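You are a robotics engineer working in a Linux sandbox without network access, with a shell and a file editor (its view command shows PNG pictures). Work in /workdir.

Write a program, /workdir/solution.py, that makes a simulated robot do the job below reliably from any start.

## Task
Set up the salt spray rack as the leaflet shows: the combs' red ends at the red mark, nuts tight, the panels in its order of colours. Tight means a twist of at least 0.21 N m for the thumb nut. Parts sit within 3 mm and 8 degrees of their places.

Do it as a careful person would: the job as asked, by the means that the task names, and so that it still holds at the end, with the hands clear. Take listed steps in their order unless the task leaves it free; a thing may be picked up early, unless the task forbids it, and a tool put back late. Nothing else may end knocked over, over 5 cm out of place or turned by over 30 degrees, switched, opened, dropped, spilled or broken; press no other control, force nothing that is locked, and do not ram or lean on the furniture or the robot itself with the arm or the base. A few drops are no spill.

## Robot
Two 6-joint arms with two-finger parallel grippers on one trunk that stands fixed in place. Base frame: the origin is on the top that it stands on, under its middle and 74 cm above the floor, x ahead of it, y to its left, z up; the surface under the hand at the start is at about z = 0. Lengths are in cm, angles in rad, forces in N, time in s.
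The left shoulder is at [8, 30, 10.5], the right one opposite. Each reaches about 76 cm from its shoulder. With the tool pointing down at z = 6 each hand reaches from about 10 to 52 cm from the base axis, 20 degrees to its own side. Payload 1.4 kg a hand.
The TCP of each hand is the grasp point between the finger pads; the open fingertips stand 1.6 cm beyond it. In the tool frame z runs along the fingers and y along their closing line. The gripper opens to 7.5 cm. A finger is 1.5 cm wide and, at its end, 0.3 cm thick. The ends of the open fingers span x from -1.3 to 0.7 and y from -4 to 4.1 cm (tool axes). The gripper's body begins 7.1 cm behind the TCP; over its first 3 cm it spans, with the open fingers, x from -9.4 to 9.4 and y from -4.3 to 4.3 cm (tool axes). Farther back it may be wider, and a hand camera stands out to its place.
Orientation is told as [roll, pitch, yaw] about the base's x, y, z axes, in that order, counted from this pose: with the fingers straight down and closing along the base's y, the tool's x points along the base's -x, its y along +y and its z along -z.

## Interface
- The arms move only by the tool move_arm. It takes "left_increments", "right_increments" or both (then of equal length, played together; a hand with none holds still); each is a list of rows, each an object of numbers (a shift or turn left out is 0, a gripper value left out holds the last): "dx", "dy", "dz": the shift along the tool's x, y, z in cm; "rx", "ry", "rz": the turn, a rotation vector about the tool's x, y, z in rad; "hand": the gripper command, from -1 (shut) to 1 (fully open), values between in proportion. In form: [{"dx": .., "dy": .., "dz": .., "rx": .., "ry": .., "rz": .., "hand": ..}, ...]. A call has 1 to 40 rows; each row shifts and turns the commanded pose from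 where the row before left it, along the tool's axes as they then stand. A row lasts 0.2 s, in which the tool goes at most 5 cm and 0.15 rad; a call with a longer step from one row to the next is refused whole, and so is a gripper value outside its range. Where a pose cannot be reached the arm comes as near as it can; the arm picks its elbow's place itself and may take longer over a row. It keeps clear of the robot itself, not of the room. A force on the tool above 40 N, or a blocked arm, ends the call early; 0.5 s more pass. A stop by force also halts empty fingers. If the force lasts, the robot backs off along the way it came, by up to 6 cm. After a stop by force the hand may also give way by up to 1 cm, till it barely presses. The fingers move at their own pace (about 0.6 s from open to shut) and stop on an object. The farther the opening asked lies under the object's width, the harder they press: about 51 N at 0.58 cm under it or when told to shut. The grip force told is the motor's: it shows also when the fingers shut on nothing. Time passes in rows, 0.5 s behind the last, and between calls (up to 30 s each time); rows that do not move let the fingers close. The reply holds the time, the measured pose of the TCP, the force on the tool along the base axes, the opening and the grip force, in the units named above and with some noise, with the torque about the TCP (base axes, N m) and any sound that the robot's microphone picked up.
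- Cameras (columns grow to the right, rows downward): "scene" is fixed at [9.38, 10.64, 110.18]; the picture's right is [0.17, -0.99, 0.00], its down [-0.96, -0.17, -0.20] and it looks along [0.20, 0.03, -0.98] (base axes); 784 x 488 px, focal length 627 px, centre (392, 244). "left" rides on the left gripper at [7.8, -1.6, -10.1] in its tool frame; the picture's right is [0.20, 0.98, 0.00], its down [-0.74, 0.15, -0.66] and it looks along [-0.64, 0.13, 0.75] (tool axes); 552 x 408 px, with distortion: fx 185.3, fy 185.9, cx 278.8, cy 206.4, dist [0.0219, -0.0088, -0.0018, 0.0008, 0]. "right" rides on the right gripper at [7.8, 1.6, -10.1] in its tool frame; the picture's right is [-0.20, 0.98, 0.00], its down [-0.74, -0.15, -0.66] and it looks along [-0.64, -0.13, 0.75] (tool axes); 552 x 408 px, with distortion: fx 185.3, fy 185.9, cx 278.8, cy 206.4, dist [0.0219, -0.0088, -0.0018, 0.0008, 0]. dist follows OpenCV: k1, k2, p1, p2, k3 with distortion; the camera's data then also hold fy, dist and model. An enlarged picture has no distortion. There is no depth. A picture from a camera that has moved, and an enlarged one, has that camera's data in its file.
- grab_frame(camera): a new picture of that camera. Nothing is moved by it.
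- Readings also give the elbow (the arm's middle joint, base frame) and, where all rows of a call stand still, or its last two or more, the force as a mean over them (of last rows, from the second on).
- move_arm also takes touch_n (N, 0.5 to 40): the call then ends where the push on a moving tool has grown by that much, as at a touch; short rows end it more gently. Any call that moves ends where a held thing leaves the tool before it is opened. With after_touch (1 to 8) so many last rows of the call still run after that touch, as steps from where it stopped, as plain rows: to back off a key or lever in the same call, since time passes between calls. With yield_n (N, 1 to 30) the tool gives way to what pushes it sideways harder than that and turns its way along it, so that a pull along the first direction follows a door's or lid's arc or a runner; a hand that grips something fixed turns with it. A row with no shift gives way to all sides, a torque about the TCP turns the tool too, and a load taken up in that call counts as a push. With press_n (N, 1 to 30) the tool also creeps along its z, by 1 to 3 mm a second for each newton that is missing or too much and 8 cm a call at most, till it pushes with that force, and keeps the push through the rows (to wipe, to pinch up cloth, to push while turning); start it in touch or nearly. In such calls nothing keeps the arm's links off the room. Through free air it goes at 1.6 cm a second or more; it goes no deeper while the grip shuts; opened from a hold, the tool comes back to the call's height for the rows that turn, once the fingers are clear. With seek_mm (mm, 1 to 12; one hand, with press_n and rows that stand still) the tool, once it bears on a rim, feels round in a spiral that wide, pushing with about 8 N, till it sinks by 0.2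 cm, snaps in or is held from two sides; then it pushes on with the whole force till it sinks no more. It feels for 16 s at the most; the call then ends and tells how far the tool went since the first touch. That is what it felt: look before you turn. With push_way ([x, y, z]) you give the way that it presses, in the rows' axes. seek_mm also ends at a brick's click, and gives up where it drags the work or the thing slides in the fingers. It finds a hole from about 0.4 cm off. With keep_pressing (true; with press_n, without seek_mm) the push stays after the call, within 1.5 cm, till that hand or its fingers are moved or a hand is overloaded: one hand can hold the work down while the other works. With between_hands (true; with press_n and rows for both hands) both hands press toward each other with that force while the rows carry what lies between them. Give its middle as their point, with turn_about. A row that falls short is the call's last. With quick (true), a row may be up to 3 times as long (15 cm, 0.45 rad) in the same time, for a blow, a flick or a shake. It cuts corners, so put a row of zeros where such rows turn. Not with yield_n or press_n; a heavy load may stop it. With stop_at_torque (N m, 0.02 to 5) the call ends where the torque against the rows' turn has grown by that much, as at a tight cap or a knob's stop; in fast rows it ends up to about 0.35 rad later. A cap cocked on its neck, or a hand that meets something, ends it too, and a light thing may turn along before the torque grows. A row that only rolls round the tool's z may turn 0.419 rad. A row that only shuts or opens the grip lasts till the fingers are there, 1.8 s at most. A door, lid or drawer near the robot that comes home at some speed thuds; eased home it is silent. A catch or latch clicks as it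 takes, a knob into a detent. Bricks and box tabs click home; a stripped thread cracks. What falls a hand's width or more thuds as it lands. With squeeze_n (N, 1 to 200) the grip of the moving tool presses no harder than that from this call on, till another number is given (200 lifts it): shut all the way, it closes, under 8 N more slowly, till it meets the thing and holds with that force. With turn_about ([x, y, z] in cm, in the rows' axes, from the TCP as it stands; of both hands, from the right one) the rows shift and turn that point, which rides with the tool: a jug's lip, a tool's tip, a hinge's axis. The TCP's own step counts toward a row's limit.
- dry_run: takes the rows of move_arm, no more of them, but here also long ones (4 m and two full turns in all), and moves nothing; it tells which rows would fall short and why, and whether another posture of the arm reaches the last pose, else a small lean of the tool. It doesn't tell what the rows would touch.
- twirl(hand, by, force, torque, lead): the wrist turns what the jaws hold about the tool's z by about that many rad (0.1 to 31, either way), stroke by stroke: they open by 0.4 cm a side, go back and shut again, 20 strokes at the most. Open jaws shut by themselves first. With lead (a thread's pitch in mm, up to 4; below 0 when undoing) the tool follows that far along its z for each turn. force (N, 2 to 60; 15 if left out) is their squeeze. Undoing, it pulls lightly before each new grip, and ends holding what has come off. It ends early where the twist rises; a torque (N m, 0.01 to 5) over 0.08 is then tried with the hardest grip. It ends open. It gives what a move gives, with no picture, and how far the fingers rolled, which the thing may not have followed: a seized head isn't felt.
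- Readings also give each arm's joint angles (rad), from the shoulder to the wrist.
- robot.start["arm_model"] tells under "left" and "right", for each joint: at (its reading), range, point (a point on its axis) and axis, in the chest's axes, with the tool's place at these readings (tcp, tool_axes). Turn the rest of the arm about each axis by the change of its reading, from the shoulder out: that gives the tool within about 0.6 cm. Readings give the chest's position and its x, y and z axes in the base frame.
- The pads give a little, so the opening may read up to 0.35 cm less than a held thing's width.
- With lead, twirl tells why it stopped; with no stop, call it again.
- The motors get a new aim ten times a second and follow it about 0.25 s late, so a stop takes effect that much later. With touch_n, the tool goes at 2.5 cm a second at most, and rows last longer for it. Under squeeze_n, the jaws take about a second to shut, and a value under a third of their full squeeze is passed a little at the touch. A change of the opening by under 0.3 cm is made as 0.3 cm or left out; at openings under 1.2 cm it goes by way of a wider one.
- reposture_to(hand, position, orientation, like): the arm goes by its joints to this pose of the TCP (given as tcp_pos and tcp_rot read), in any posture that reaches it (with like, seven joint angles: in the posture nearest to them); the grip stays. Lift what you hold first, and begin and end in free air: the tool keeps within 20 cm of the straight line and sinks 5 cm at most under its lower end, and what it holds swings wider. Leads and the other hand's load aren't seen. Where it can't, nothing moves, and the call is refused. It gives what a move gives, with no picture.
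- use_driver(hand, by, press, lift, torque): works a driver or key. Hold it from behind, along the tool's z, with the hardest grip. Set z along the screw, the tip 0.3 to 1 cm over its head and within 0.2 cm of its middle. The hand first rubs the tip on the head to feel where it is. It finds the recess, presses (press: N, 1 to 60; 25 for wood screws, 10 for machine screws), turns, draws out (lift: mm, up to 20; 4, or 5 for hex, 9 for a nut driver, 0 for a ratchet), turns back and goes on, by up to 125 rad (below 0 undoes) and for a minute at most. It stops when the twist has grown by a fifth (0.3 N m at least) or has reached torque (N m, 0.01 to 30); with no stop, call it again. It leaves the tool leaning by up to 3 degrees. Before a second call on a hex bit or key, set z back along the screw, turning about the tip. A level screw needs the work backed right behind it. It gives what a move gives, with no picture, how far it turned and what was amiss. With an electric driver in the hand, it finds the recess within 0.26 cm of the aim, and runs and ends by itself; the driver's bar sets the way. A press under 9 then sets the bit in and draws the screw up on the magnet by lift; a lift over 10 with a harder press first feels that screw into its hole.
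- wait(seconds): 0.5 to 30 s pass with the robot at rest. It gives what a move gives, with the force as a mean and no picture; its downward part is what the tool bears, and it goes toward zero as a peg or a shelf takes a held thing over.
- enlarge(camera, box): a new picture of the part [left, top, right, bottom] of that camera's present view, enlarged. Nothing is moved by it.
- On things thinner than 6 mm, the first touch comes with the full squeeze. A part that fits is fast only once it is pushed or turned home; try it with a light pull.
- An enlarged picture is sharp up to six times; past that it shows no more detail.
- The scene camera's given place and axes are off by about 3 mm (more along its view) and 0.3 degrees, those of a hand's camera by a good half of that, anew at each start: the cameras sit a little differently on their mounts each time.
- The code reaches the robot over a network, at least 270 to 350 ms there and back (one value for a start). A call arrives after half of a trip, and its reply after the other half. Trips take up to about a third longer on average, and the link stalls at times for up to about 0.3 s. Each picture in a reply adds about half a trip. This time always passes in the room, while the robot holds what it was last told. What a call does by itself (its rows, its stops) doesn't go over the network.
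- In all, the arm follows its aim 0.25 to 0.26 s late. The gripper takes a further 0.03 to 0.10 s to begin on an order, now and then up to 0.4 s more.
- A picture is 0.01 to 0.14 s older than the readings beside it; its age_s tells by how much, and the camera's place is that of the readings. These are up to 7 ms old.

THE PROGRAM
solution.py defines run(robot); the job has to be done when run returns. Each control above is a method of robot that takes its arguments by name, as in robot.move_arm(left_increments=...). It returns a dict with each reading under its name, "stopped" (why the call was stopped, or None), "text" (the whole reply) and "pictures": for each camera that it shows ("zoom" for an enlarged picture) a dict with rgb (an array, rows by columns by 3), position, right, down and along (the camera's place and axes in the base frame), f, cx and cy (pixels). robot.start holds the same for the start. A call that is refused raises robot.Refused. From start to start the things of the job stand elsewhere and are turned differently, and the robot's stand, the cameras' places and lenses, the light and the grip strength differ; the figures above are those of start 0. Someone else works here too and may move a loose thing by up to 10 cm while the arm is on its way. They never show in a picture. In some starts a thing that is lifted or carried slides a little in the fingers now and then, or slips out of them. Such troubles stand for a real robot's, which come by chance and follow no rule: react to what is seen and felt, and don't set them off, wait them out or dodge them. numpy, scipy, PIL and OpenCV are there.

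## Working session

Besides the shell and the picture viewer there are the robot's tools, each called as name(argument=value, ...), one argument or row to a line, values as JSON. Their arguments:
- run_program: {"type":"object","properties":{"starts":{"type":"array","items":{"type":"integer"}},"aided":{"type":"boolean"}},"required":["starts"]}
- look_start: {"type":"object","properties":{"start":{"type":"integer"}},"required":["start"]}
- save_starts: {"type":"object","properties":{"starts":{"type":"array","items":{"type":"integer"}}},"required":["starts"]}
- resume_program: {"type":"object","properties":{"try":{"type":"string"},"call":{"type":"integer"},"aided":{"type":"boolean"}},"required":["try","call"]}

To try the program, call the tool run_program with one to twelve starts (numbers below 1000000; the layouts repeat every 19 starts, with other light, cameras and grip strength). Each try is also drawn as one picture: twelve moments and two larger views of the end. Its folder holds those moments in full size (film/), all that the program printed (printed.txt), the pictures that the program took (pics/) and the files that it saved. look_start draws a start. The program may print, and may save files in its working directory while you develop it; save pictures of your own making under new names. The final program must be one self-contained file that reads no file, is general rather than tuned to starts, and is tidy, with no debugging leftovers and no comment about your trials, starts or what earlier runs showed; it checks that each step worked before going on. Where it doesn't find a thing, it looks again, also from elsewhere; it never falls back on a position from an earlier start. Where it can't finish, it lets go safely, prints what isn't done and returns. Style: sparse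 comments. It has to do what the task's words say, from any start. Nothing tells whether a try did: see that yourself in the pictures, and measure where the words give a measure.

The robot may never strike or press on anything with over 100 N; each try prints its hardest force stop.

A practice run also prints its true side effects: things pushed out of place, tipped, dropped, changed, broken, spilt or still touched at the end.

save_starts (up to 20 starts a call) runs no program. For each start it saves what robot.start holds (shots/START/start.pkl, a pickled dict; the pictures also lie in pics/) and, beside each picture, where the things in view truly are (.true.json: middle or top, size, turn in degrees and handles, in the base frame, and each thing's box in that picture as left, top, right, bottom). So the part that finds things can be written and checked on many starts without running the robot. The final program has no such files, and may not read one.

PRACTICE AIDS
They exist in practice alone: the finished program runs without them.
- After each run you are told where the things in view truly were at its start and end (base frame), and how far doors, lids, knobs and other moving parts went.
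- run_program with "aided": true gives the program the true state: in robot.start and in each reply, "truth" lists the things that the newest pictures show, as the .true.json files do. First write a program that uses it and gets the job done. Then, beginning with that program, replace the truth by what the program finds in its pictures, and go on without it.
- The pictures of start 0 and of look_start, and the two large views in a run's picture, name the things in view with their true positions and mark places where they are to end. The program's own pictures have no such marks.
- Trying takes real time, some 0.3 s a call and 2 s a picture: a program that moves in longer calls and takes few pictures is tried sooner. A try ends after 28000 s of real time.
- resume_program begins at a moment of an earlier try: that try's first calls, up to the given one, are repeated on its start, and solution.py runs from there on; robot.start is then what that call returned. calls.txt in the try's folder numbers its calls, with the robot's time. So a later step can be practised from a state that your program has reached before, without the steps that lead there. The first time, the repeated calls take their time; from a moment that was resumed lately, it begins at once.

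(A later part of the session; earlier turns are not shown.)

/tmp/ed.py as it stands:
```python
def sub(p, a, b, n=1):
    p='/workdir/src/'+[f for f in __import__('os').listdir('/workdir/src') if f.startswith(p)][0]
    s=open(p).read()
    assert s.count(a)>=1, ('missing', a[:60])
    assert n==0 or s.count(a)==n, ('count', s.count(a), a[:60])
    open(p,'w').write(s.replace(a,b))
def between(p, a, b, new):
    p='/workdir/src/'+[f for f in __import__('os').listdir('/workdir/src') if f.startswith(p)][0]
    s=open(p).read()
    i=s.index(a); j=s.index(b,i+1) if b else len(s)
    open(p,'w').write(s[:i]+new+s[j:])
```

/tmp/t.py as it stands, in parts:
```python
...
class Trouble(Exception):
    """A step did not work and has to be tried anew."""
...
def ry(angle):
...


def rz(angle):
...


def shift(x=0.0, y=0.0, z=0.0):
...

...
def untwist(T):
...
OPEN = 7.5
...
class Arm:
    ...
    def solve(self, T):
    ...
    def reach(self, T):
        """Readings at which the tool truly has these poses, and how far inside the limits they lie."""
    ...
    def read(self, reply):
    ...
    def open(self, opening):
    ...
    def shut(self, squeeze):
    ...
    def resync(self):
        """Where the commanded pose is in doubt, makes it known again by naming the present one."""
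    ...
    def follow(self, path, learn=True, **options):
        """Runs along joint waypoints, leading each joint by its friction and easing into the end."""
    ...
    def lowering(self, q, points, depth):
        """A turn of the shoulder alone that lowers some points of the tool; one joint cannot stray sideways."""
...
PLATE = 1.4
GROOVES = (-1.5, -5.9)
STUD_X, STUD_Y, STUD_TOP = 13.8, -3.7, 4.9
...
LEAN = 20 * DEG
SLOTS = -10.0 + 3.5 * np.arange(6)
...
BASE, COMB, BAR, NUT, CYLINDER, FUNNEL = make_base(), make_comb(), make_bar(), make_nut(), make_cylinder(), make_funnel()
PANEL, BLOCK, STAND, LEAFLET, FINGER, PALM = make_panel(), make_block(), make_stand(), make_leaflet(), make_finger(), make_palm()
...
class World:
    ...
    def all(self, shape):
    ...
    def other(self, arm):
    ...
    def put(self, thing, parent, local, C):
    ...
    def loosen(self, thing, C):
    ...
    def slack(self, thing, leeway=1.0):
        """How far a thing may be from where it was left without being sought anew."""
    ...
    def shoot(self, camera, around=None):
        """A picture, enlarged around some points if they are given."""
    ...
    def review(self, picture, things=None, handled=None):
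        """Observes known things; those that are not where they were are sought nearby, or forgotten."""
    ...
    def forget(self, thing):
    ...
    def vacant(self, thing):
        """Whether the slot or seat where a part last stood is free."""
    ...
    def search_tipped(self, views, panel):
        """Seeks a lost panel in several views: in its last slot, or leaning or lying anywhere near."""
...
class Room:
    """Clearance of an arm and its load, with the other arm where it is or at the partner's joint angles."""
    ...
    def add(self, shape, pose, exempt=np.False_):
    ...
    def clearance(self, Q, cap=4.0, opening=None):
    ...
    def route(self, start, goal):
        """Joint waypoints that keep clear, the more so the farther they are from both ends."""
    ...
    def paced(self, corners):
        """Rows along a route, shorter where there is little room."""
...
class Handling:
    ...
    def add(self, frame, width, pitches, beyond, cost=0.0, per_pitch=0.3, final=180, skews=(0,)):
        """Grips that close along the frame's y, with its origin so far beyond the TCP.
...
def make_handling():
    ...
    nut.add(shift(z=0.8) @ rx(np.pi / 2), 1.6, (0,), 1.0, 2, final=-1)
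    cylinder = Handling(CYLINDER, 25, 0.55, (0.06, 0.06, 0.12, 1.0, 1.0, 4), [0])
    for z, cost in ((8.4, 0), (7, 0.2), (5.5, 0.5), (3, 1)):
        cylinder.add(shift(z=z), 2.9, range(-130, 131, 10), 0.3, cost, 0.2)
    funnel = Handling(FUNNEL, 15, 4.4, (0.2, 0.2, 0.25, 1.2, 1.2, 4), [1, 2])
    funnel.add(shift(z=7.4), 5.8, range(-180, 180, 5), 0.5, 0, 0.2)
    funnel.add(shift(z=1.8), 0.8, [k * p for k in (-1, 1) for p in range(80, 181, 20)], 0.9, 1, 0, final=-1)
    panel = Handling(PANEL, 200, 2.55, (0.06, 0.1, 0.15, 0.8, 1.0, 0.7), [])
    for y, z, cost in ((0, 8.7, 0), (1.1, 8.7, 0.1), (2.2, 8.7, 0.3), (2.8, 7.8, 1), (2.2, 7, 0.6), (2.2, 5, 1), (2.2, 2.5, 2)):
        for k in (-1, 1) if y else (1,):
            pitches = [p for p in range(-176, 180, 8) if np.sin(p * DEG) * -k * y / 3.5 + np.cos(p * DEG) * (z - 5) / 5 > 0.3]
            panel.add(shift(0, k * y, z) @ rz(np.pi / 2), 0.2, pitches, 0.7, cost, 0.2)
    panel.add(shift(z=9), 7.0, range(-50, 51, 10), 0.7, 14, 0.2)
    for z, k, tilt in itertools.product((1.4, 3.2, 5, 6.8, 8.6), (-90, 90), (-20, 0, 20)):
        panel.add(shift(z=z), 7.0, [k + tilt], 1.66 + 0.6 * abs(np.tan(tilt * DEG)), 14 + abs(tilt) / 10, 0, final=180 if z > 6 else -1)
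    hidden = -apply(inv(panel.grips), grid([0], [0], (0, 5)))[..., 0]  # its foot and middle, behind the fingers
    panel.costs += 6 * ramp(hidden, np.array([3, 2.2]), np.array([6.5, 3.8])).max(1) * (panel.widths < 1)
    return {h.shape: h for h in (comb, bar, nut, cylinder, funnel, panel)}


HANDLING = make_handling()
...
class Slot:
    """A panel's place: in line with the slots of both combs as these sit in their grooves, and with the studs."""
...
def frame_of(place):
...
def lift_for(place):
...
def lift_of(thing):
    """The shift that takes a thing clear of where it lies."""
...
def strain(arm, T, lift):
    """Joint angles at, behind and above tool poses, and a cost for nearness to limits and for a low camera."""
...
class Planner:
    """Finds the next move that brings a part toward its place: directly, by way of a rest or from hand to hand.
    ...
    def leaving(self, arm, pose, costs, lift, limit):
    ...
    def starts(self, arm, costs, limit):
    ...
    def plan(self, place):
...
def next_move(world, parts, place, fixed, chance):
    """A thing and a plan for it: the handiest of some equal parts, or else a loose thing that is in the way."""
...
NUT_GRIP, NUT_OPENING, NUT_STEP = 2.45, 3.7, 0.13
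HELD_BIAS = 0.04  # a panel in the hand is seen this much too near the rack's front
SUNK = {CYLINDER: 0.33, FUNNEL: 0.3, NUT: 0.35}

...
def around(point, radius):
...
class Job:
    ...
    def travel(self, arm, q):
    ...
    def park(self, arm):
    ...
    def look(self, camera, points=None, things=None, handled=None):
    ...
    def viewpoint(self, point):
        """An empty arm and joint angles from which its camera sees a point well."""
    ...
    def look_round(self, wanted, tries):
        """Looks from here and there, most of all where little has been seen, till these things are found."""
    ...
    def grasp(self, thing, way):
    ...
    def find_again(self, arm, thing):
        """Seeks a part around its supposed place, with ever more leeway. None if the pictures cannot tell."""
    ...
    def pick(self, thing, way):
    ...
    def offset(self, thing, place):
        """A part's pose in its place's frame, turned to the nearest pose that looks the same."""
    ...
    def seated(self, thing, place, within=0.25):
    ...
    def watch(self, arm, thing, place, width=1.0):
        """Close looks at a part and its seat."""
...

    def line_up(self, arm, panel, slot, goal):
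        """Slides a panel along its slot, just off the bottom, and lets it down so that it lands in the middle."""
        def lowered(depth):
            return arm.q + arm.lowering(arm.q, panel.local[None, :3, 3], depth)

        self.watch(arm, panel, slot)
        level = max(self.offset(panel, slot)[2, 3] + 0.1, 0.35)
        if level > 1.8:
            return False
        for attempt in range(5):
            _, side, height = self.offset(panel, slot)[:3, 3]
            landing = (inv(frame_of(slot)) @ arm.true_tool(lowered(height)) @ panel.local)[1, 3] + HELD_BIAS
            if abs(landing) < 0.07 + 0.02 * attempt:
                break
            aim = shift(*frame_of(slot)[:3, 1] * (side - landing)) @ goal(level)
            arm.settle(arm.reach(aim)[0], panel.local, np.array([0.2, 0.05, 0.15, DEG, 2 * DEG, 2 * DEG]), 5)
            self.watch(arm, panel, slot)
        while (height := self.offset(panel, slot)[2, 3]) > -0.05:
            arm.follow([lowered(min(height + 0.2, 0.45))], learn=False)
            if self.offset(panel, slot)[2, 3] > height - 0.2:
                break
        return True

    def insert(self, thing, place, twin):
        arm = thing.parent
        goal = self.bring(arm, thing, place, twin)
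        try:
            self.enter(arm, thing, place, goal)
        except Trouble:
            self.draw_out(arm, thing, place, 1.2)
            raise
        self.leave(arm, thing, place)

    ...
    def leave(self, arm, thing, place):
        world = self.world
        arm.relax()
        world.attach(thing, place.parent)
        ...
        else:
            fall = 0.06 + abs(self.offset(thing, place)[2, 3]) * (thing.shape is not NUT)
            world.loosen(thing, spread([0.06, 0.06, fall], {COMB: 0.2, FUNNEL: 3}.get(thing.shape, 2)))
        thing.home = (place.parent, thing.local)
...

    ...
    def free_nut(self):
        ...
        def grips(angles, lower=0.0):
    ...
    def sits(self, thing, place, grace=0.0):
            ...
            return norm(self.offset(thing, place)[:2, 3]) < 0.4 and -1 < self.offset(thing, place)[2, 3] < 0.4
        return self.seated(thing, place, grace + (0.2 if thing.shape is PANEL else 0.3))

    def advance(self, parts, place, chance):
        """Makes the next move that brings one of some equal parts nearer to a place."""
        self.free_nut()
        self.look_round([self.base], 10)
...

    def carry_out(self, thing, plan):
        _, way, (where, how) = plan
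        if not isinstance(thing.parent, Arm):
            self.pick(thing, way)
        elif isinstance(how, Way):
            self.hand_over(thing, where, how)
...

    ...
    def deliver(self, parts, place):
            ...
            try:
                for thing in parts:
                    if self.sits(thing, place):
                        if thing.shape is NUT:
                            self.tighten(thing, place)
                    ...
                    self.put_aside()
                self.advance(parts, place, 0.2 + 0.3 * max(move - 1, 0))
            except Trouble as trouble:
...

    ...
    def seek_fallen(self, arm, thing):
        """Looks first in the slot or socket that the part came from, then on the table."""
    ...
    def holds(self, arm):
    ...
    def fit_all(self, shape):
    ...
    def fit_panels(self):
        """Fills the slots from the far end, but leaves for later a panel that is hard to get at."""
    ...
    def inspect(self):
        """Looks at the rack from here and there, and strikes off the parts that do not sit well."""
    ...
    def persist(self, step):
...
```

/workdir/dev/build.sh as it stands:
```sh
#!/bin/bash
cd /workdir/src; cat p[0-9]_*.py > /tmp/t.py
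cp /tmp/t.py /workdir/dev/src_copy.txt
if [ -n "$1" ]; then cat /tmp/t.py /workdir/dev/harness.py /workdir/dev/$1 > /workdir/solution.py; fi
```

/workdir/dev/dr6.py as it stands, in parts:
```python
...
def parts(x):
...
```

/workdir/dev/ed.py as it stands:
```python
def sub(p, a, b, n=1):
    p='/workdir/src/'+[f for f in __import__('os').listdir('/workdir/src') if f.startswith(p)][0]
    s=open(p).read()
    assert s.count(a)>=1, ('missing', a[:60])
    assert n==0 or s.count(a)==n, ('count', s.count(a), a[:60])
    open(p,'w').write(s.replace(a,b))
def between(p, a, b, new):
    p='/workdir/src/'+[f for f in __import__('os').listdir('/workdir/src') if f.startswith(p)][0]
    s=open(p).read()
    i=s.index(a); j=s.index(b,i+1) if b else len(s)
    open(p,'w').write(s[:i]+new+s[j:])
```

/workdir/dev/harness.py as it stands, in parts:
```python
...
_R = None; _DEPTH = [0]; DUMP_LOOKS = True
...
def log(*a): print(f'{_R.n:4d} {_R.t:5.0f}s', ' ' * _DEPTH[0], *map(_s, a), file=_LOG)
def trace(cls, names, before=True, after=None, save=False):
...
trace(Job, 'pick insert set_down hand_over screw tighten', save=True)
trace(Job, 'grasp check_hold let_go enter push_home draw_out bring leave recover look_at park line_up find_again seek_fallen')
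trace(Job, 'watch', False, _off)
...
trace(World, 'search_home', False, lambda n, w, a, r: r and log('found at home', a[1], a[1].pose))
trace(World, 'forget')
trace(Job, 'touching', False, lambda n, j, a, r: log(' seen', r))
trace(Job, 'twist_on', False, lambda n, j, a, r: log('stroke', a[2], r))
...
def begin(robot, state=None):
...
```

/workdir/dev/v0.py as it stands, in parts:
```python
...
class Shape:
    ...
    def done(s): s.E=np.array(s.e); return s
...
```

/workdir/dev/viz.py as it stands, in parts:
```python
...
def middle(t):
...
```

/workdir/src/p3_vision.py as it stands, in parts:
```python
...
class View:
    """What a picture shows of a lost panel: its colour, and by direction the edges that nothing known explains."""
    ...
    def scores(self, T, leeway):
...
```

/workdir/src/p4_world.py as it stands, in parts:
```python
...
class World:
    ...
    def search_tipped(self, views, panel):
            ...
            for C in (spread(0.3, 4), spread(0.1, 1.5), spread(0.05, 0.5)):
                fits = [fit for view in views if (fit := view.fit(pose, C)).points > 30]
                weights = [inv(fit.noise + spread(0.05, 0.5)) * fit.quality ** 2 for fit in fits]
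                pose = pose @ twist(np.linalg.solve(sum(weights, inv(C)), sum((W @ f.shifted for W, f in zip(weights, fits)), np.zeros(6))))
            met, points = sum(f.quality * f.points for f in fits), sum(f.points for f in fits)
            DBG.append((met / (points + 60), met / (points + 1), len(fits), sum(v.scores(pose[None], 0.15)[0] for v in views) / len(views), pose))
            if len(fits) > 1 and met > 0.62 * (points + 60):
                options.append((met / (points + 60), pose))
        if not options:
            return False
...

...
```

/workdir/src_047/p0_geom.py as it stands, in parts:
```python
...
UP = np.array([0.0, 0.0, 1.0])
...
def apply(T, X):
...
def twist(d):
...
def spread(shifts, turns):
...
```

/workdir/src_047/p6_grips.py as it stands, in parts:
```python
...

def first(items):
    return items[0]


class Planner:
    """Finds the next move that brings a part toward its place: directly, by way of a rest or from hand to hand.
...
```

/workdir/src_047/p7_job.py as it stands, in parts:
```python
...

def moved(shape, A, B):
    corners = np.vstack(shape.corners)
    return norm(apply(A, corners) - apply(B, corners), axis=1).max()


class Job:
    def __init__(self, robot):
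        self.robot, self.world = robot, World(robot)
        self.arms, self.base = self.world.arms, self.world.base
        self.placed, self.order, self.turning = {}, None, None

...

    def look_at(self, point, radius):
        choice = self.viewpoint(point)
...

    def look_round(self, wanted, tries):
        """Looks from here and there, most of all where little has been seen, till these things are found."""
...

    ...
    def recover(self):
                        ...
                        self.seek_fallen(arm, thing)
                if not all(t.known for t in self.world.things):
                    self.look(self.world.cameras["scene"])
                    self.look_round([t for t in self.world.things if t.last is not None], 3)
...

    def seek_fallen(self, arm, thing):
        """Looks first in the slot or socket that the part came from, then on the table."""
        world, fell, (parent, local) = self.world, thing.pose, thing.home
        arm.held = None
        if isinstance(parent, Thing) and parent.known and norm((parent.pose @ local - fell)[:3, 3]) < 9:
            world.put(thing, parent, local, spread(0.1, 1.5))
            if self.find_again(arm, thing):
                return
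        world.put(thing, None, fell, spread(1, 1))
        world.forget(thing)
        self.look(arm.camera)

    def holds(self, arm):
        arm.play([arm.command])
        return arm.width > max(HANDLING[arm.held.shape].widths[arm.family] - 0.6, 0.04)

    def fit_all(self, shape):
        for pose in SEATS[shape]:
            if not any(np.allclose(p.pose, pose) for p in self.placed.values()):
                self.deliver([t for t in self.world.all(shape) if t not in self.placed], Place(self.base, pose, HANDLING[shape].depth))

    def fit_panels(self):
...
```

```bash
cd /workdir/dev; export OMP_NUM_THREADS=1 OPENBLAS_NUM_THREADS=1; python - <<'E'
from ed import *
sub('p4','''            met, points = sum(f.quality * f.points for f in fits), sum(f.points for f in fits)
            DBG.append((met / (points + 60), met / (points + 1), len(fits), sum(v.scores(pose[None], 0.15)[0] for v in views) / len(views), pose))
            if len(fits) > 1 and met > 0.62 * (points + 60):
                options.append((met / (points + 60), pose))
''','''            share = sum(fit.quality * fit.points for fit in fits) / (sum(fit.points for fit in fits) + 60)
            if len(fits) > 1 and share > 0.62:
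                options.append((share + 0.4 * np.mean([view.scores(pose[None], 0.15) for view in views]), pose))
''')
sub('p4','''                fits = [fit for view in views if (fit := view.fit(pose, C)).points > 30]
                weights = [inv(fit.noise + spread(0.05, 0.5)) * fit.quality ** 2 for fit in fits]
                pose = pose @ twist(np.linalg.solve(sum(weights, inv(C)), sum((W @ f.shifted for W, f in zip(weights, fits)), np.zeros(6))))
''','''                fits, weight, pull = [fit for view in views if (fit := view.fit(pose, C)).points > 30], inv(C), np.zeros(6)
                for fit in fits:
                    W = inv(fit.noise + spread(0.05, 0.5)) * fit.quality ** 2
                    weight, pull = weight + W, pull + W @ fit.shifted
                pose = pose @ twist(np.linalg.solve(weight, pull))
''')
sub('p6','''def first(items):
    return items[0]


''','')
sub('p7','''def moved(shape, A, B):
    corners = np.vstack(shape.corners)
    return norm(apply(A, corners) - apply(B, corners), axis=1).max()


''','')
s=open('../src/p0_geom.py').read()
s+='''

def moved(shape, A, B):
    corners = np.vstack(shape.corners)
    return norm(apply(A, corners) - apply(B, corners), axis=1).max()


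def first(items):
    return items[0]
'''
open('../src/p0_geom.py','w').write(s)
between('p7','    def look_at(self, point, radius):','    def look_round(','''    def face(self, point):
        """Brings a hand's camera to where it sees a point well, if that can be done."""
        choice = self.viewpoint(point)
        if choice is None:
            return self.world.cameras["scene"]
        arm, q = choice
        if not self.world.other(arm).held:
            self.park(self.world.other(arm))
        arm.open(OPEN)
        self.travel(arm, q)
        return arm.camera

    def look_at(self, point, radius):
        camera = self.face(point)
        seen = self.look(camera)
        return {**seen, **{t: s for t, s in self.look(camera, around(point, radius)).items() if s is not None}}

''')
sub('p7','''                if not all(t.known for t in self.world.things):
                    self.look(self.world.cameras["scene"])''','''                for panel in self.world.all(PANEL):
                    if panel.local is None:
                        self.seek_panel(panel)
                if not all(t.known for t in self.world.things):
                    self.look(self.world.cameras["scene"])''')
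between('p7','    def seek_fallen(self, arm, thing):','    def holds(self, arm):','''    def seek_fallen(self, arm, thing):
        """Looks first in the seat or socket that the part came from, then on the table."""
        world, fell, (parent, local) = self.world, thing.pose, thing.home
        arm.held = None
        if thing.shape is not PANEL and world.vacant(thing) and norm((parent.pose @ local - fell)[:3, 3]) < 9:
            world.put(thing, parent, local, spread(0.1, 1.5))
            if self.find_again(arm, thing):
                return
        world.put(thing, None, fell, spread(1, 1))
        world.forget(thing)
        if thing.shape is not PANEL:
            self.look(arm.camera)

    def seek_panel(self, panel):
        views = []
        while len(views) < 6 and not (len(views) > 2 and self.world.search_tipped(views[-4:], panel)):
            picture = self.world.shoot(self.face(np.r_[panel.last[:2, 3], 4]))
            self.world.review(picture)
            views.append(View(self.world, picture, panel))

''')
E
./build.sh; cat > y21.py <<'E'
from lk import *
import time
run=sys.argv[1]; idx=int(sys.argv[2]); V=[]
for n in map(int,sys.argv[3:]):
    j,p=picture(run,n); w=j.world; t=w.things[idx]
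    if t.known: w.forget(t)
    w.review(p); V.append(View(w,p,t))
print(w.search_tipped(V,t), t.parent, apply(t.pose,5*UP[None]), t.pose[:3,2])
slot=Slot(w,SLOTS[j.order.index(t)])
for i in range(4):
    t0=time.time(); th,plan=next_move(w,[t],slot,list(j.placed),0.2+0.3*i)
    print(th,plan and (round(plan[0],1),plan[1].arm.name,plan[1].family,HANDLING[PANEL].grips[plan[1].family][:3,3].round(1),HANDLING[PANEL].widths[plan[1].family],type(plan[2][1]).__name__),'%.1fs'%(time.time()-t0))
E
python y21.py 047_start49 18 1191 1196 1201
```

```text
True None [[ 25.76 -26.81   7.77]] [ 0.11 -0.64  0.76]
black panel None 1.0s
black panel None 1.0s
black panel None 1.0s
black panel None 1.0s
```

```bash
cd /workdir/dev; export OMP_NUM_THREADS=1 OPENBLAS_NUM_THREADS=1; cat >> y21.py <<'E'
h=HANDLING[PANEL]; pl=Planner(w,t,0.2)
print(inv(w.base.pose)@t.pose)
for arm in w.arms:
    ways=pl.starts(arm,h.costs,3000); print(arm.name,len(ways),[(h.grips[f][:3,3].round(1).tolist(),h.widths[f],round(v.cost,1),h.final[f]) for f,v in list(ways.items())[:6]])
    q,cost=strain(arm,(t.pose@h.twins)[:,None]@h.approaches,lift_of(t)); j_,i_=np.nonzero(np.isfinite(cost))
    if len(i_):
        cl=np.array([pl.rooms[arm].clearance(Q[j_,i_],1.5,np.minimum(h.spans[i_]+1.1,OPEN)) for Q in q])
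        for k in np.argsort(-cl[:2].min(0))[:6]: print('   ',h.grips[i_[k]][:3,3].round(1),h.grips[i_[k]][:3,2].round(1),h.widths[i_[k]],cl[:,k].round(2))
    e=pl.leaving(arm,frame_of(slot),h.costs+h.final,lift_for(slot),1500); print('  ends',len(e))
E
python y21.py 047_start49 18 1191 1196 1201 | tail -22
```

```text
black panel None 1.1s
black panel None 1.0s
[[ 0.76  0.    0.65  4.6 ]
 [-0.01  1.    0.   -2.65]
 [-0.65 -0.01  0.76  3.98]
 [ 0.    0.    0.    1.  ]]
left 0 []
    [ 1.7 -0.   1.4] [-1.  0.  0.] 7.0 [-1.16 -0.66 -0.64]
    [-1.7  0.   1.4] [1. 0. 0.] 7.0 [-1.16 -0.66 -0.64]
    [-1.8  0.   4.4] [0.9 0.  0.3] 7.0 [-1.5  -1.48 -1.89]
    [ 1.8 -0.   4.4] [-0.9  0.   0.3] 7.0 [-1.5  -1.48 -1.89]
    [-1.7  0.   3.2] [1. 0. 0.] 7.0 [-1.72 -0.61 -1.61]
    [ 1.7 -0.   3.2] [-1.  0.  0.] 7.0 [-1.72 -0.61 -1.61]
  ends 0
right 0 []
    [ 0.4 -0.   9.5] [-0.6  0.  -0.8] 7.0 [-0.15  1.5   1.39]
    [-0.4  0.   9.5] [ 0.6  0.  -0.8] 7.0 [-0.15  1.5   1.39]
    [-0.   2.   9.4] [ 0.   0.3 -1. ] 0.2 [-0.18  0.72  1.03]
    [ 0.  -2.   9.4] [-0.  -0.3 -1. ] 0.2 [-0.18  0.72  1.03]
    [ 0.  -0.9  9.4] [-0.  -0.3 -1. ] 0.2 [-0.19  0.73  0.98]
    [-0.   0.9  9.4] [ 0.   0.3 -1. ] 0.2 [-0.19  0.73  0.98]
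  ends 70
```

```bash
cd /workdir/dev; export OMP_NUM_THREADS=1 OPENBLAS_NUM_THREADS=1; python - <<'E'
from ed import *
sub('p6','''    for y, z, cost in ((0, 8.7, 0), (1.1, 8.7, 0.1), (2.2, 8.7, 0.3), (2.8, 7.8, 1), (2.2, 7, 0.6), (2.2, 5, 1), (2.2, 2.5, 2)):
''','''    for y, z, cost in ((0, 8.7, 0), (1.1, 8.7, 0.1), (2.2, 8.7, 0.3), (2.8, 7.8, 1), (2.2, 7, 0.6), (2.2, 5, 1), (2.2, 2.5, 2),
                       (0, 10, 9), (3.2, 9.6, 9), (3.5, 8, 9), (3.5, 6, 9)):
''')
sub('p6','''    for z, k, tilt in itertools.product((1.4''','''    for z in (7.5, 8.7):
        panel.add(shift(z=z), 7.0, [k * p for k in (-1, 1) for p in range(20, 81, 10)], 1.35, 16, 0)
    for z, k, tilt in itertools.product((1.4''')
# in-slot slide
sub('p7','''    def line_up(self, arm, panel, slot, goal):
        """Slides a panel along its slot, just off the bottom, and lets it down so that it lands in the middle."""
        def lowered(depth):
            return arm.q + arm.lowering(arm.q, panel.local[None, :3, 3], depth)

        self.watch(arm, panel, slot)
''','''    def line_up(self, arm, panel, slot, goal, stood=None):
        """Slides a panel along its slot, just off the bottom, and lets it down so that it lands in the middle."""
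        def lowered(depth):
            return arm.q + arm.lowering(arm.q, panel.local[None, :3, 3], depth)

        self.watch(arm, panel, slot)
        bias = SIDE_BIAS + (0 if stood is None else np.clip(stood - self.offset(panel, slot)[1, 3], -0.25, 0.25))
''')
sub('p7',"[1, 3] + HELD_BIAS","[1, 3] + bias")
sub('p7',"HELD_BIAS = 0.04  # a panel in the hand is seen this much too near the rack's front","SIDE_BIAS = 0.04  # the pictures put a panel this much too far toward the rack's -y")
sub('p7','''    def insert(self, thing, place, twin):''','''    def shift_over(self, panel, way, slot):
        """Centres a panel that stands in its slot."""
        arm, before = way.arm, self.offset(panel, slot)
        twin = inv(before) @ inv(frame_of(slot)) @ panel.pose
        self.park(self.world.other(arm))
        self.grasp(panel, way)
        self.line_up(arm, panel, slot, lambda height: frame_of(slot) @ shift(z=height) @ twin @ inv(panel.local), before[1, 3])
        self.leave(arm, panel, slot)

    def insert(self, thing, place, twin):''')
sub('p7','''        if not isinstance(thing.parent, Arm):
            self.pick(thing, way)
''','''        if isinstance(where, Slot) and thing.parent is self.base and (np.abs(untwist(self.offset(thing, where))) < IN_ITS_SLOT).all():
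            self.shift_over(thing, way, where)
        elif not isinstance(thing.parent, Arm):
            self.pick(thing, way)
''')
sub('p7',"SUNK = {CYLINDER","IN_ITS_SLOT = np.array([0.4, 1.0, 0.25, 0.05, 0.12, 0.05])\nSUNK = {CYLINDER")
# bar rests on the combs
sub('p7','''        else:
            fall = 0.06 +''','''        elif thing.shape is BAR:
            pose = shift(z=-self.offset(thing, place)[2, 3]) @ thing.local
            world.put(thing, place.parent, pose, spread([0.08, 0.1, 0.03], [0.8, 0.8, 2]))
        else:
            fall = 0.06 +''')
sub('p7','''        return self.seated(thing, place, grace + (0.2 if thing.shape is PANEL else 0.3))
''','''        return self.seated(thing, place, grace + (0.2 if thing.shape is PANEL else 0.3))

    def occupants(self, parts, place):
        return [t for t in parts if t.known and t.parent is place.parent and norm(self.offset(t, place)[:3, 3]) < 2.5]
''')
sub('p7','''            try:
                for thing in parts:
                    if self.sits(thing, place):''','''            try:
                for thing in self.occupants(parts, place):
                    if thing.shape is not PANEL and not self.sits(thing, place):
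                        self.look_again(thing, place)
                for thing in parts:
                    if self.sits(thing, place):''')
sub('p7',"self.advance(parts, place, 0.2 + 0.3","self.advance(self.occupants(parts, place) or parts, place, 0.2 + 0.3")
sub('p7','''    def advance(self, parts, place, chance):''','''    def look_again(self, thing, place):
        self.free_nut()
        self.world.loosen(thing, self.world.slack(thing, 2))
        for _ in range(2):
            self.look_at(frame_of(place)[:3, 3], 15 if thing.shape is COMB else 6)

    def advance(self, parts, place, chance):''')
E
./build.sh; python y21.py 047_start49 18 1191 1196 1201 | grep -v "^ *\[" ; python - <<'E'
exec(open('/tmp/t.py').read())
print({k.name:len(h.costs) for k,h in HANDLING.items()})
E
cat t13.py | head -50
```

```text
True None [[ 25.76 -26.81   7.77]] [ 0.11 -0.64  0.76]
black panel (np.float64(11.8), 'right', np.int64(401), array([ 0. , -3.2,  8.6]), np.float64(0.2), 'ndarray') 0.3s
black panel (np.float64(11.8), 'right', np.int64(412), array([-0. ,  3.3,  8.7]), np.float64(0.2), 'ndarray') 0.3s
black panel (np.float64(12.2), 'right', np.int64(357), array([ 0. , -2.9, 10.2]), np.float64(0.2), 'ndarray') 0.3s
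black panel (np.float64(12.2), 'right', np.int64(374), array([-0. ,  2.8, 10.2]), np.float64(0.2), 'ndarray') 0.3s
left 0 []
  ends 0
right 28 [([-0.0, 3.1, 8.6], np.float64(0.2), np.float64(2.4), np.float64(0.0)), ([-0.0, 3.1, 8.5], np.float64(0.2), np.float64(3.1), np.float64(0.0)), ([-0.0, 2.9, 10.2], np.float64(0.2), np.float64(2.5), np.float64(0.0)), ([-0.0, 3.2, 8.6], np.float64(0.2), np.float64(2.3), np.float64(0.0)), ([-0.0, 3.4, 6.7], np.float64(0.2), np.float64(3.1), np.float64(0.0)), ([0.0, -3.2, 8.6], np.float64(0.2), np.float64(2.4), np.float64(0.0))]
  ends 120
{'comb': 208, 'bar': 474, 'nut': 25, 'cylinder': 91, 'funnel': 71, 'panel': 574}
from viz import *
import pk
def sim(f,verbose=False):
    w=pk.load(f,vars(TT)); out=[]; placed=[]; t0=time.time()
    w.passing=False
    for a in w.arms: a.q=REST.copy(); a.barred=[]
    order=list(np.array(w.all(PANEL))[[2,4,1,5,0,3]])
    order=list(np.array(w.all(PANEL))[RNG.permutation(6)]) if SHUFFLE else order
    SE=dict(SEATS); SE[PANEL]=shift(SLOTS, STUD_Y, PLATE + 0.8) @ ry(LEAN)
    for shape,pose in [(sh,p) for sh in (COMB,BAR,NUT,PANEL,CYLINDER,FUNNEL) for p in (SE[sh][::-1] if sh is PANEL else SE[sh])]:
        parts=[order.pop(0)] if shape is PANEL else [t for t in w.all(shape) if t not in placed and t.known]
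        place=Place(w.base,pose,HANDLING[shape].depth); s=shape.name[:3]+':'
        for it in range(12):
            t,plan=next_move(w,parts,place,placed,0.2); h=HANDLING[t.shape]
            if not plan or it==11:
                s+='FAIL'
                for a in w.arms: a.held=None
                t=parts[0]; t.parent,t.local=w.base,pose; placed.append(t); break
            c,way,(where,how)=plan
            if not isinstance(t.parent,Arm): t.last=t.pose; t.parent,t.local=way.arm,inv(h.grips[way.family]); way.arm.held,way.arm.family=t,way.family; s+=('' if t in parts else f'[{t}]')+f'{way.arm.name[0].upper()}{c:.0f}'+('e' if h.widths[way.family]==7 else '')+('s' if h.spans[way.family]!=h.widths[way.family] else '')
            elif isinstance(how,Way): t.parent.held=None; t.parent,t.local=how.arm,inv(h.grips[how.family]); how.arm.held,how.arm.family=t,how.family; s+='h'
            elif where is place: t.parent.held=None; t.parent,t.local=w.base,pose@(shift(z=-1.7) if shape is NUT else np.eye(4)); placed.append(t); break
            else: t.parent.held=None; t.parent,t.local=where.parent,where.pose@how; s+='>'+(where.parent.shape.name[:2] if where.parent else '')
        out.append(s if len(s)>6 or int(s[5])>5 else s[4:])
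    print(f.split('/')[-1][5:-4],f'{time.time()-t0:.0f}s',*out,flush=True)
SHUFFLE=False
if __name__=='__main__':
    from multiprocessing import Pool
    Pool(2).map(sim,[f'../worlds/start{s}.pkl' for s in sys.argv[1:] or range(19)],1)
```

```bash
cd /workdir/dev; export OMP_NUM_THREADS=1 OPENBLAS_NUM_THREADS=1; python - <<'E'
from ed import *
sub('p7','''                for thing in parts:
                    if self.sits(thing, place):''','''                for thing in parts:
                    if self.sits(thing, place, 0.15 * (thing.shape is PANEL and move > 0)):  # panels are inspected later''')
s=open('harness.py').read()
s=s.replace("seek_fallen')","seek_fallen seek_panel shift_over look_again')").replace("trace(World, 'forget')","trace(World, 'forget')\ntrace(World, 'search_tipped', False, lambda n, w, a, r: log('tipped', r, *([a[1], a[1].parent, apply(a[1].pose, 5 * UP[None])[0], 'up', a[1].pose[:3, 2], 'n', a[1].pose[:3, 0]] if r else [])))")
open('harness.py','w').write(s)
E
cat > e31.py <<'E'
def run(robot):
    job = begin(robot); w = job.world
    job.persist(job.survey); job.persist(job.colour_order); job.fit_all(COMB)
    def pose(self):
        combs = np.array([t.local[:2, 3] for t in w.all(COMB)])
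        a, b = np.clip(combs[np.argsort(-combs[:, 1]), 0], -0.15, 0.15)
        return shift(self.x + (a + b) / 2, STUD_Y, PLATE + 0.8) @ rz((b - a) / (GROOVES[0] - GROOVES[1])) @ ry(LEAN)
    Slot.pose = property(pose)
    rng = np.random.default_rng(int(abs(robot.start['left_tcp_pos'][0]) * 1e4)); dropped = set(); pick = Job.pick
    def dropping(self, thing, way):
        from_block = thing.parent is w.block
        pick(self, thing, way)
        if thing.shape is PANEL and from_block and thing not in dropped:
            dropped.add(thing); arm = way.arm; room = Room(w, arm)
            slot = Slot(w, SLOTS[job.order.index(thing)]); plan = Planner(w, thing, 0.2).plan(slot); k = rng.integers(0, 8)
            if plan and k:
                where, how = plan[2]
                goal = where if isinstance(how, Way) else frame_of(where) @ shift(z=where.depth + 3) @ how @ inv(thing.local)
                arm.resync(); arm.follow(room.paced(room.route(arm.q, arm.reach(goal)[0]))[:k])
            log('DROP', thing, k, thing.pose[:3, 3] - thing.last[:3, 3])
            try: arm.open(1.3)
            except Trouble: pass
            arm.shut(200)
            raise Trouble('dropped')
    Job.pick = dropping
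    n = [0]; rec = Job.recover; dl = Job.deliver
    class Skip(Exception): pass
    def recover(self):
        n[0] += 1
        if n[0] > 5: raise Skip
        rec(self)
    def deliver(self, parts, place):
        n[0] = 0
        try: dl(self, parts, place); log('DONE', parts[0], n[0])
        except (Skip, Trouble):
            log('SKIPPED', parts[0]); print('skipped', parts[0], _R.n); n[0] = 0; self.placed[parts[0]] = place
            if any(a.held for a in self.arms): raise SystemExit
    Job.recover, Job.deliver = recover, deliver
    try:
        job.fit_panels(); n[0] = 0
        job.inspect()
        good = [p for p in job.order if p.parent is job.base]
        for p in good[1:4:2]:
            slot = Slot(w, SLOTS[job.order.index(p)]); log('BEFORE', p, job.offset(p, slot)[:3, 3])
            plan = Planner(w, p, 0.2).plan(slot)
            try: job.carry_out(p, plan)
            except Trouble: rec(job)
        job.inspect()
        for p in good: log('AFTER', p, job.offset(p, Slot(w, SLOTS[job.order.index(p)]))[:3, 3] if p.known else None)
    except (SystemExit, Skip): print('exit', _R.n)
E
./build.sh e31.py; timeout 550 python t13.py 0 3 6 9 15 11
```

```text
0 4s L2 L3 L3 R2 L1 R2 L2 L2 L2 L2 L1 L1 L0 R1 L1 R1
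6 4s L1 L2 L2 L2 L2 R3 L2 L2 L1 L1 L1 L1 L0 R1 L1 L1
9 3s L1 L1 L3 L5 L1 L0 L2 L2 L3 L2 L3 L1 L1 R4 L1 L1
15 5s R2 com:L5>L1 R2 R4 R0 R1 L0 L1 L0 L0 L0 L0 R0 R1 R1 R1
3 20s L1 R2 L3 R5 nut:R3>L0 nut:R6>R5>R4>FAIL L4 L4 L3 L3 L2 L2 R1 R1 R3 R1
11 10s R2 R2 R3 bar:[funnel]R3>R8>R2 R1 R0 R2 R2 pan:R8>baR0 R0 pan:L10>blR1 R1 R0 R0 L1 R1
```

run_program(
  starts=[0,2,4,6,7,9,10,11,13,15,16,17],
)

```text
start 0: the program ran to its end; ended at 1767 s after 1244 calls; force stops 0; side effects: fog panel1 is still touched; picture: runs/048_start0/film.png
truly, at the start (base frame, cm): rack base middle [27.7, 18.2, 2.5], turned -94.0 degrees; slotted comb middle [46.6, 37.8, 1.6], turned -103.0 degrees; clamp bar middle [34.9, -20.7, 0.5], turned 171.0 degrees; slotted comb middle [43.9, -2.0, 1.6], turned -90.0 degrees; clamp bar middle [6.5, -9.2, 0.5], turned 108.0 degrees; silver test panel middle [21.2, 47.1, 5.6], turned -61.0 degrees; red test panel middle [15.3, 57.6, 5.6], turned -61.0 degrees; gold test panel middle [25.1, 40.2, 5.6], turned -61.0 degrees; blue test panel middle [17.3, 54.1, 5.6], turned -61.0 degrees; black test panel middle [23.0, 43.9, 5.6], turned -61.0 degrees; green test panel middle [19.2, 50.6, 5.6], turned -61.0 degrees; fog cylinder middle [16.8, -8.6, 5.0], turned 79.0 degrees; fog funnel middle [37.3, -7.1, 4.7], turned 45.0 degrees; fog cylinder middle [25.6, -15.8, 5.0], turned 75.0 degrees; fog funnel middle [31.6, -30.7, 3.9], turned -169.0 degrees; thumb nut middle [23.7, -4.1, 0.8], turned -50.0 degrees
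truly, at the end (base frame, cm): rack base middle [27.7, 18.2, 2.5], turned -94.0 degrees; slotted comb middle [26.2, 18.4, 3.0], turned -94.0 degrees; clamp bar middle [34.9, -20.7, 0.5], turned 171.0 degrees; slotted comb middle [21.8, 18.7, 3.0], turned -94.0 degrees; clamp bar middle [6.5, -9.2, 0.5], turned 108.0 degrees; silver test panel middle [21.2, 47.0, 5.6], turned -61.0 degrees; red test panel middle [23.8, 21.3, 12.2], turned -94.0 degrees; gold test panel middle [24.4, 19.6, 6.9], turned -94.0 degrees; blue test panel middle [24.3, 16.1, 6.9], turned -94.0 degrees; black test panel middle [34.5, 51.6, 0.1], turned 25.0 degrees; green test panel middle [23.3, 9.2, 6.9], turned -94.0 degrees; fog cylinder middle [16.8, -8.6, 5.0], turned 79.0 degrees; fog funnel middle [37.3, -7.1, 4.7], turned 45.0 degrees; fog cylinder middle [25.6, -15.8, 5.0], turned 75.0 degrees; fog funnel middle [31.6, -30.7, 3.9], turned -169.0 degrees; thumb nut middle [23.7, -4.1, 0.8], turned -50.0 degrees
trying anew: dropped
the green panel has left the hand
trying anew: no way to bring the green panel to its place
trying anew: no way to bring the green panel to its place
trying anew: no way to bring the green panel to its place
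trying anew: no way to bring the green panel to its place
trying anew: dropped
the black panel has left the hand
trying anew: no way to bring the black panel to its place
trying anew: no way to bring the black panel to its place
trying anew: no way to bring the black panel to its place
trying anew: no way to bring the black panel to its place
trying anew: no way to bring the black panel to its place
skipped black panel 310
trying anew: dropped
the blue panel has left the hand
trying anew: dropped
the gold panel has left the hand
trying anew: the fingers missed the gold panel
trying anew: the gold panel is not where it was
trying anew: the fingers missed the gold panel
trying anew: the gold panel is not where it was
trying anew: dropped
the red panel has left the hand
trying anew: the red panel does not go into its place
trying anew: the red panel does not go into its place
trying anew: the red panel does not go into its place
trying anew: the red panel does not go into its place
trying anew: the right arm would fall short
skipped red panel 1244
exit 1244

start 2: the program ran to its end; ended at 1421 s after 923 calls; force stops 0; side effects: none; picture: runs/048_start2/film.png
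truly, at the start (base frame, cm): rack base middle [33.5, 31.0, 2.5], turned -89.0 degrees; slotted comb middle [48.4, 43.5, 1.6], turned -90.0 degrees; clamp bar middle [31.3, 8.1, 0.5], turned 1.0 degrees; slotted comb middle [51.7, 20.5, 1.6], turned -89.0 degrees; clamp bar middle [44.5, 6.3, 0.5], turned -53.0 degrees; silver test panel middle [19.7, 59.1, 5.6], turned -65.0 degrees; red test panel middle [14.7, 70.0, 5.6], turned -65.0 degrees; gold test panel middle [23.1, 51.8, 5.6], turned -65.0 degrees; blue test panel middle [16.4, 66.4, 5.6], turned -65.0 degrees; black test panel middle [21.3, 55.8, 5.6], turned -65.0 degrees; green test panel middle [18.1, 62.7, 5.6], turned -65.0 degrees; fog cylinder middle [18.7, 23.7, 5.0], turned 48.0 degrees; fog funnel middle [22.9, 3.2, 3.9], turned 136.0 degrees; fog cylinder middle [22.2, -15.2, 5.0], turned 80.0 degrees; fog funnel middle [39.6, -4.3, 2.0], turned 135.0 degrees; thumb nut middle [1.4, 13.2, 0.8], turned 77.0 degrees
truly, at the end (base frame, cm): rack base middle [33.5, 31.0, 2.5], turned -89.0 degrees; slotted comb middle [32.1, 31.0, 3.0], turned -89.0 degrees; clamp bar middle [31.3, 8.1, 0.5], turned 1.0 degrees; slotted comb middle [27.6, 31.0, 3.0], turned -89.0 degrees; clamp bar middle [44.5, 6.3, 0.5], turned -53.0 degrees; silver test panel middle [29.8, 39.1, 6.9], turned -89.0 degrees; red test panel middle [29.8, 35.6, 6.9], turned -89.0 degrees; gold test panel middle [29.9, 49.3, 2.9], turned -72.0 degrees; blue test panel middle [29.0, 57.9, 0.1], turned 118.0 degrees; black test panel middle [30.0, 25.1, 6.9], turned -89.0 degrees; green test panel middle [30.0, 21.6, 6.9], turned -89.0 degrees; fog cylinder middle [8.7, 59.1, 5.0], turned 83.0 degrees; fog funnel middle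 [22.9, 3.2, 3.9], turned 136.0 degrees; fog cylinder middle [22.2, -15.2, 5.0], turned 80.0 degrees; fog funnel middle [39.6, -4.3, 2.0], turned 135.0 degrees; thumb nut middle [1.4, 13.2, 0.8], turned 77.0 degrees
trying anew: dropped
the green panel has left the hand
trying anew: no way to bring the green panel to its place
trying anew: no way to bring the green panel to its place
trying anew: dropped
trying anew: the left arm was stopped: stopped in row 5 (left hand): the held thing left the tool; the commanded pose is now the measured one
the black panel has left the hand
trying anew: dropped
the blue panel has left the hand
trying anew: no way to bring the blue panel to its place
trying anew: no way to bring the blue panel to its place
trying anew: no way to bring the blue panel to its place
trying anew: no way to bring the blue panel to its place
trying anew: no way to bring the blue panel to its place
skipped blue panel 427
trying anew: dropped
the gold panel has left the hand
trying anew: no way to bring the gold panel to its place
trying anew: no way to bring the gold panel to its place
trying anew: no way to bring the gold panel to its place
trying anew: no way to bring the gold panel to its place
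trying anew: no way to bring the gold panel to its place
skipped gold panel 508
trying anew: dropped
the red panel has left the hand
trying anew: the fingers do not get round the red panel
trying anew: dropped
the silver panel has left the hand
the blue panel does not sit well
the gold panel does not sit well

start 4: the program crashed; ended at 1341 s after 893 calls; force stops 0; side effects: none; picture: runs/048_start4/film.png
truly, at the start (base frame, cm): rack base middle [31.1, 21.8, 2.5], turned -89.0 degrees; slotted comb middle [45.7, 44.0, 1.6], turned -79.0 degrees; clamp bar middle [27.8, -31.6, 0.5], turned 45.0 degrees; slotted comb middle [43.5, 7.3, 1.6], turned -89.0 degrees; clamp bar middle [34.7, -7.8, 0.5], turned 92.0 degrees; silver test panel middle [27.9, 53.1, 5.6], turned -70.0 degrees; red test panel middle [23.8, 64.4, 5.6], turned -70.0 degrees; gold test panel middle [30.7, 45.6, 5.6], turned -70.0 degrees; blue test panel middle [25.2, 60.6, 5.6], turned -70.0 degrees; black test panel middle [29.2, 49.6, 5.6], turned -70.0 degrees; green test panel middle [26.6, 56.8, 5.6], turned -70.0 degrees; fog cylinder middle [33.9, -0.2, 5.0], turned 18.0 degrees; fog funnel middle [21.9, -0.8, 3.9], turned -82.0 degrees; fog cylinder middle [54.3, -4.4, 5.0], turned 124.0 degrees; fog funnel middle [43.5, -19.7, 3.9], turned -154.0 degrees; thumb nut middle [13.8, -1.6, 0.8], turned 7.0 degrees
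truly, at the end (base frame, cm): rack base middle [26.4, 24.6, 2.5], turned -137.0 degrees; slotted comb middle [29.9, 36.8, 3.1], turned 148.0 degrees; clamp bar middle [27.8, -31.6, 0.5], turned 45.0 degrees; slotted comb middle [28.6, 33.0, 3.3], turned -178.0 degrees; clamp bar middle [34.7, -7.8, 0.5], turned 92.0 degrees; silver test panel middle [34.3, 27.9, 4.8], turned 129.0 degrees; red test panel middle [33.2, 27.5, 6.7], turned 129.0 degrees; gold test panel middle [35.2, 53.8, 0.1], turned -19.0 degrees; blue test panel middle [25.2, 21.9, 2.1], turned 133.0 degrees; black test panel middle [23.1, 20.3, 2.3], turned 174.0 degrees; green test panel middle [18.1, 20.9, 2.2], turned 174.0 degrees; fog cylinder middle [33.9, -0.2, 5.0], turned 18.0 degrees; fog funnel middle [21.9, -0.8, 3.9], turned -82.0 degrees; fog cylinder middle [54.3, -4.4, 5.0], turned 124.0 degrees; fog funnel middle [43.5, -19.7, 3.9], turned -154.0 degrees; thumb nut middle [13.8, -1.6, 0.8], turned 7.0 degrees
trying anew: the fingers do not get round the comb
trying anew: the comb is not where it was
trying anew: dropped
the green panel has left the hand
trying anew: dropped
the black panel has left the hand
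trying anew: dropped
the blue panel has left the hand
trying anew: dropped
the gold panel has left the hand
trying anew: no way to bring the gold panel to its place
trying anew: no way to bring the gold panel to its place
trying anew: no way to bring the gold panel to its place
trying anew: no way to bring the gold panel to its place
trying anew: no way to bring the gold panel to its place
skipped gold panel 532
trying anew: dropped
the red panel has left the hand
trying anew: dropped
the silver panel has left the hand
the blue panel does not sit well
the gold panel does not sit well
Traceback (most recent call last):
  File "solution.py", line 2773, in run
    job.inspect()
    ~~~~~~~~~~~^^
  File "solution.py", line 2682, in g
    try: r = f(self, *a, **k)
             ~^^^^^^^^^^^^^^^
  File "solution.py", line 2584, in inspect
    self.look_at(apply(self.base.pose, np.array([[x, -1, 5]]))[0], 12)
                       ^^^^^^^^^^^^^^
  File "solution.py", line 1040, in pose
    raise Trouble(f"the {self} is lost")
<run_path>.Trouble: the base is lost

start 6: the program ran to its end; ended at 1906 s after 1201 calls; force stops 0; side effects: fog panel4 was dropped, not set down; fog comb0 was dropped, not set down; fog panel5 was dropped, not set down; fog panel3 was dropped, not set down; picture: runs/048_start6/film.png
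truly, at the start (base frame, cm): rack base middle [31.2, 22.8, 2.5], turned -87.0 degrees; slotted comb middle [45.8, 47.2, 1.6], turned -91.0 degrees; clamp bar middle [30.1, -1.2, 0.5], turned 163.0 degrees; slotted comb middle [45.4, 15.3, 1.6], turned -91.0 degrees; clamp bar middle [38.4, -1.5, 0.5], turned 76.0 degrees; silver test panel middle [26.0, 52.8, 5.6], turned -53.0 degrees; red test panel middle [18.7, 62.3, 5.6], turned -53.0 degrees; gold test panel middle [30.9, 46.4, 5.6], turned -53.0 degrees; blue test panel middle [21.2, 59.1, 5.6], turned -53.0 degrees; black test panel middle [28.3, 49.9, 5.6], turned -53.0 degrees; green test panel middle [23.6, 56.0, 5.6], turned -53.0 degrees; fog cylinder middle [15.4, 16.3, 5.0], turned 50.0 degrees; fog funnel middle [15.4, -11.2, 3.9], turned 86.0 degrees; fog cylinder middle [27.5, -26.2, 5.0], turned -126.0 degrees; fog funnel middle [32.0, -11.8, 3.9], turned -96.0 degrees; thumb nut middle [24.6, -8.8, 0.8], turned 171.0 degrees
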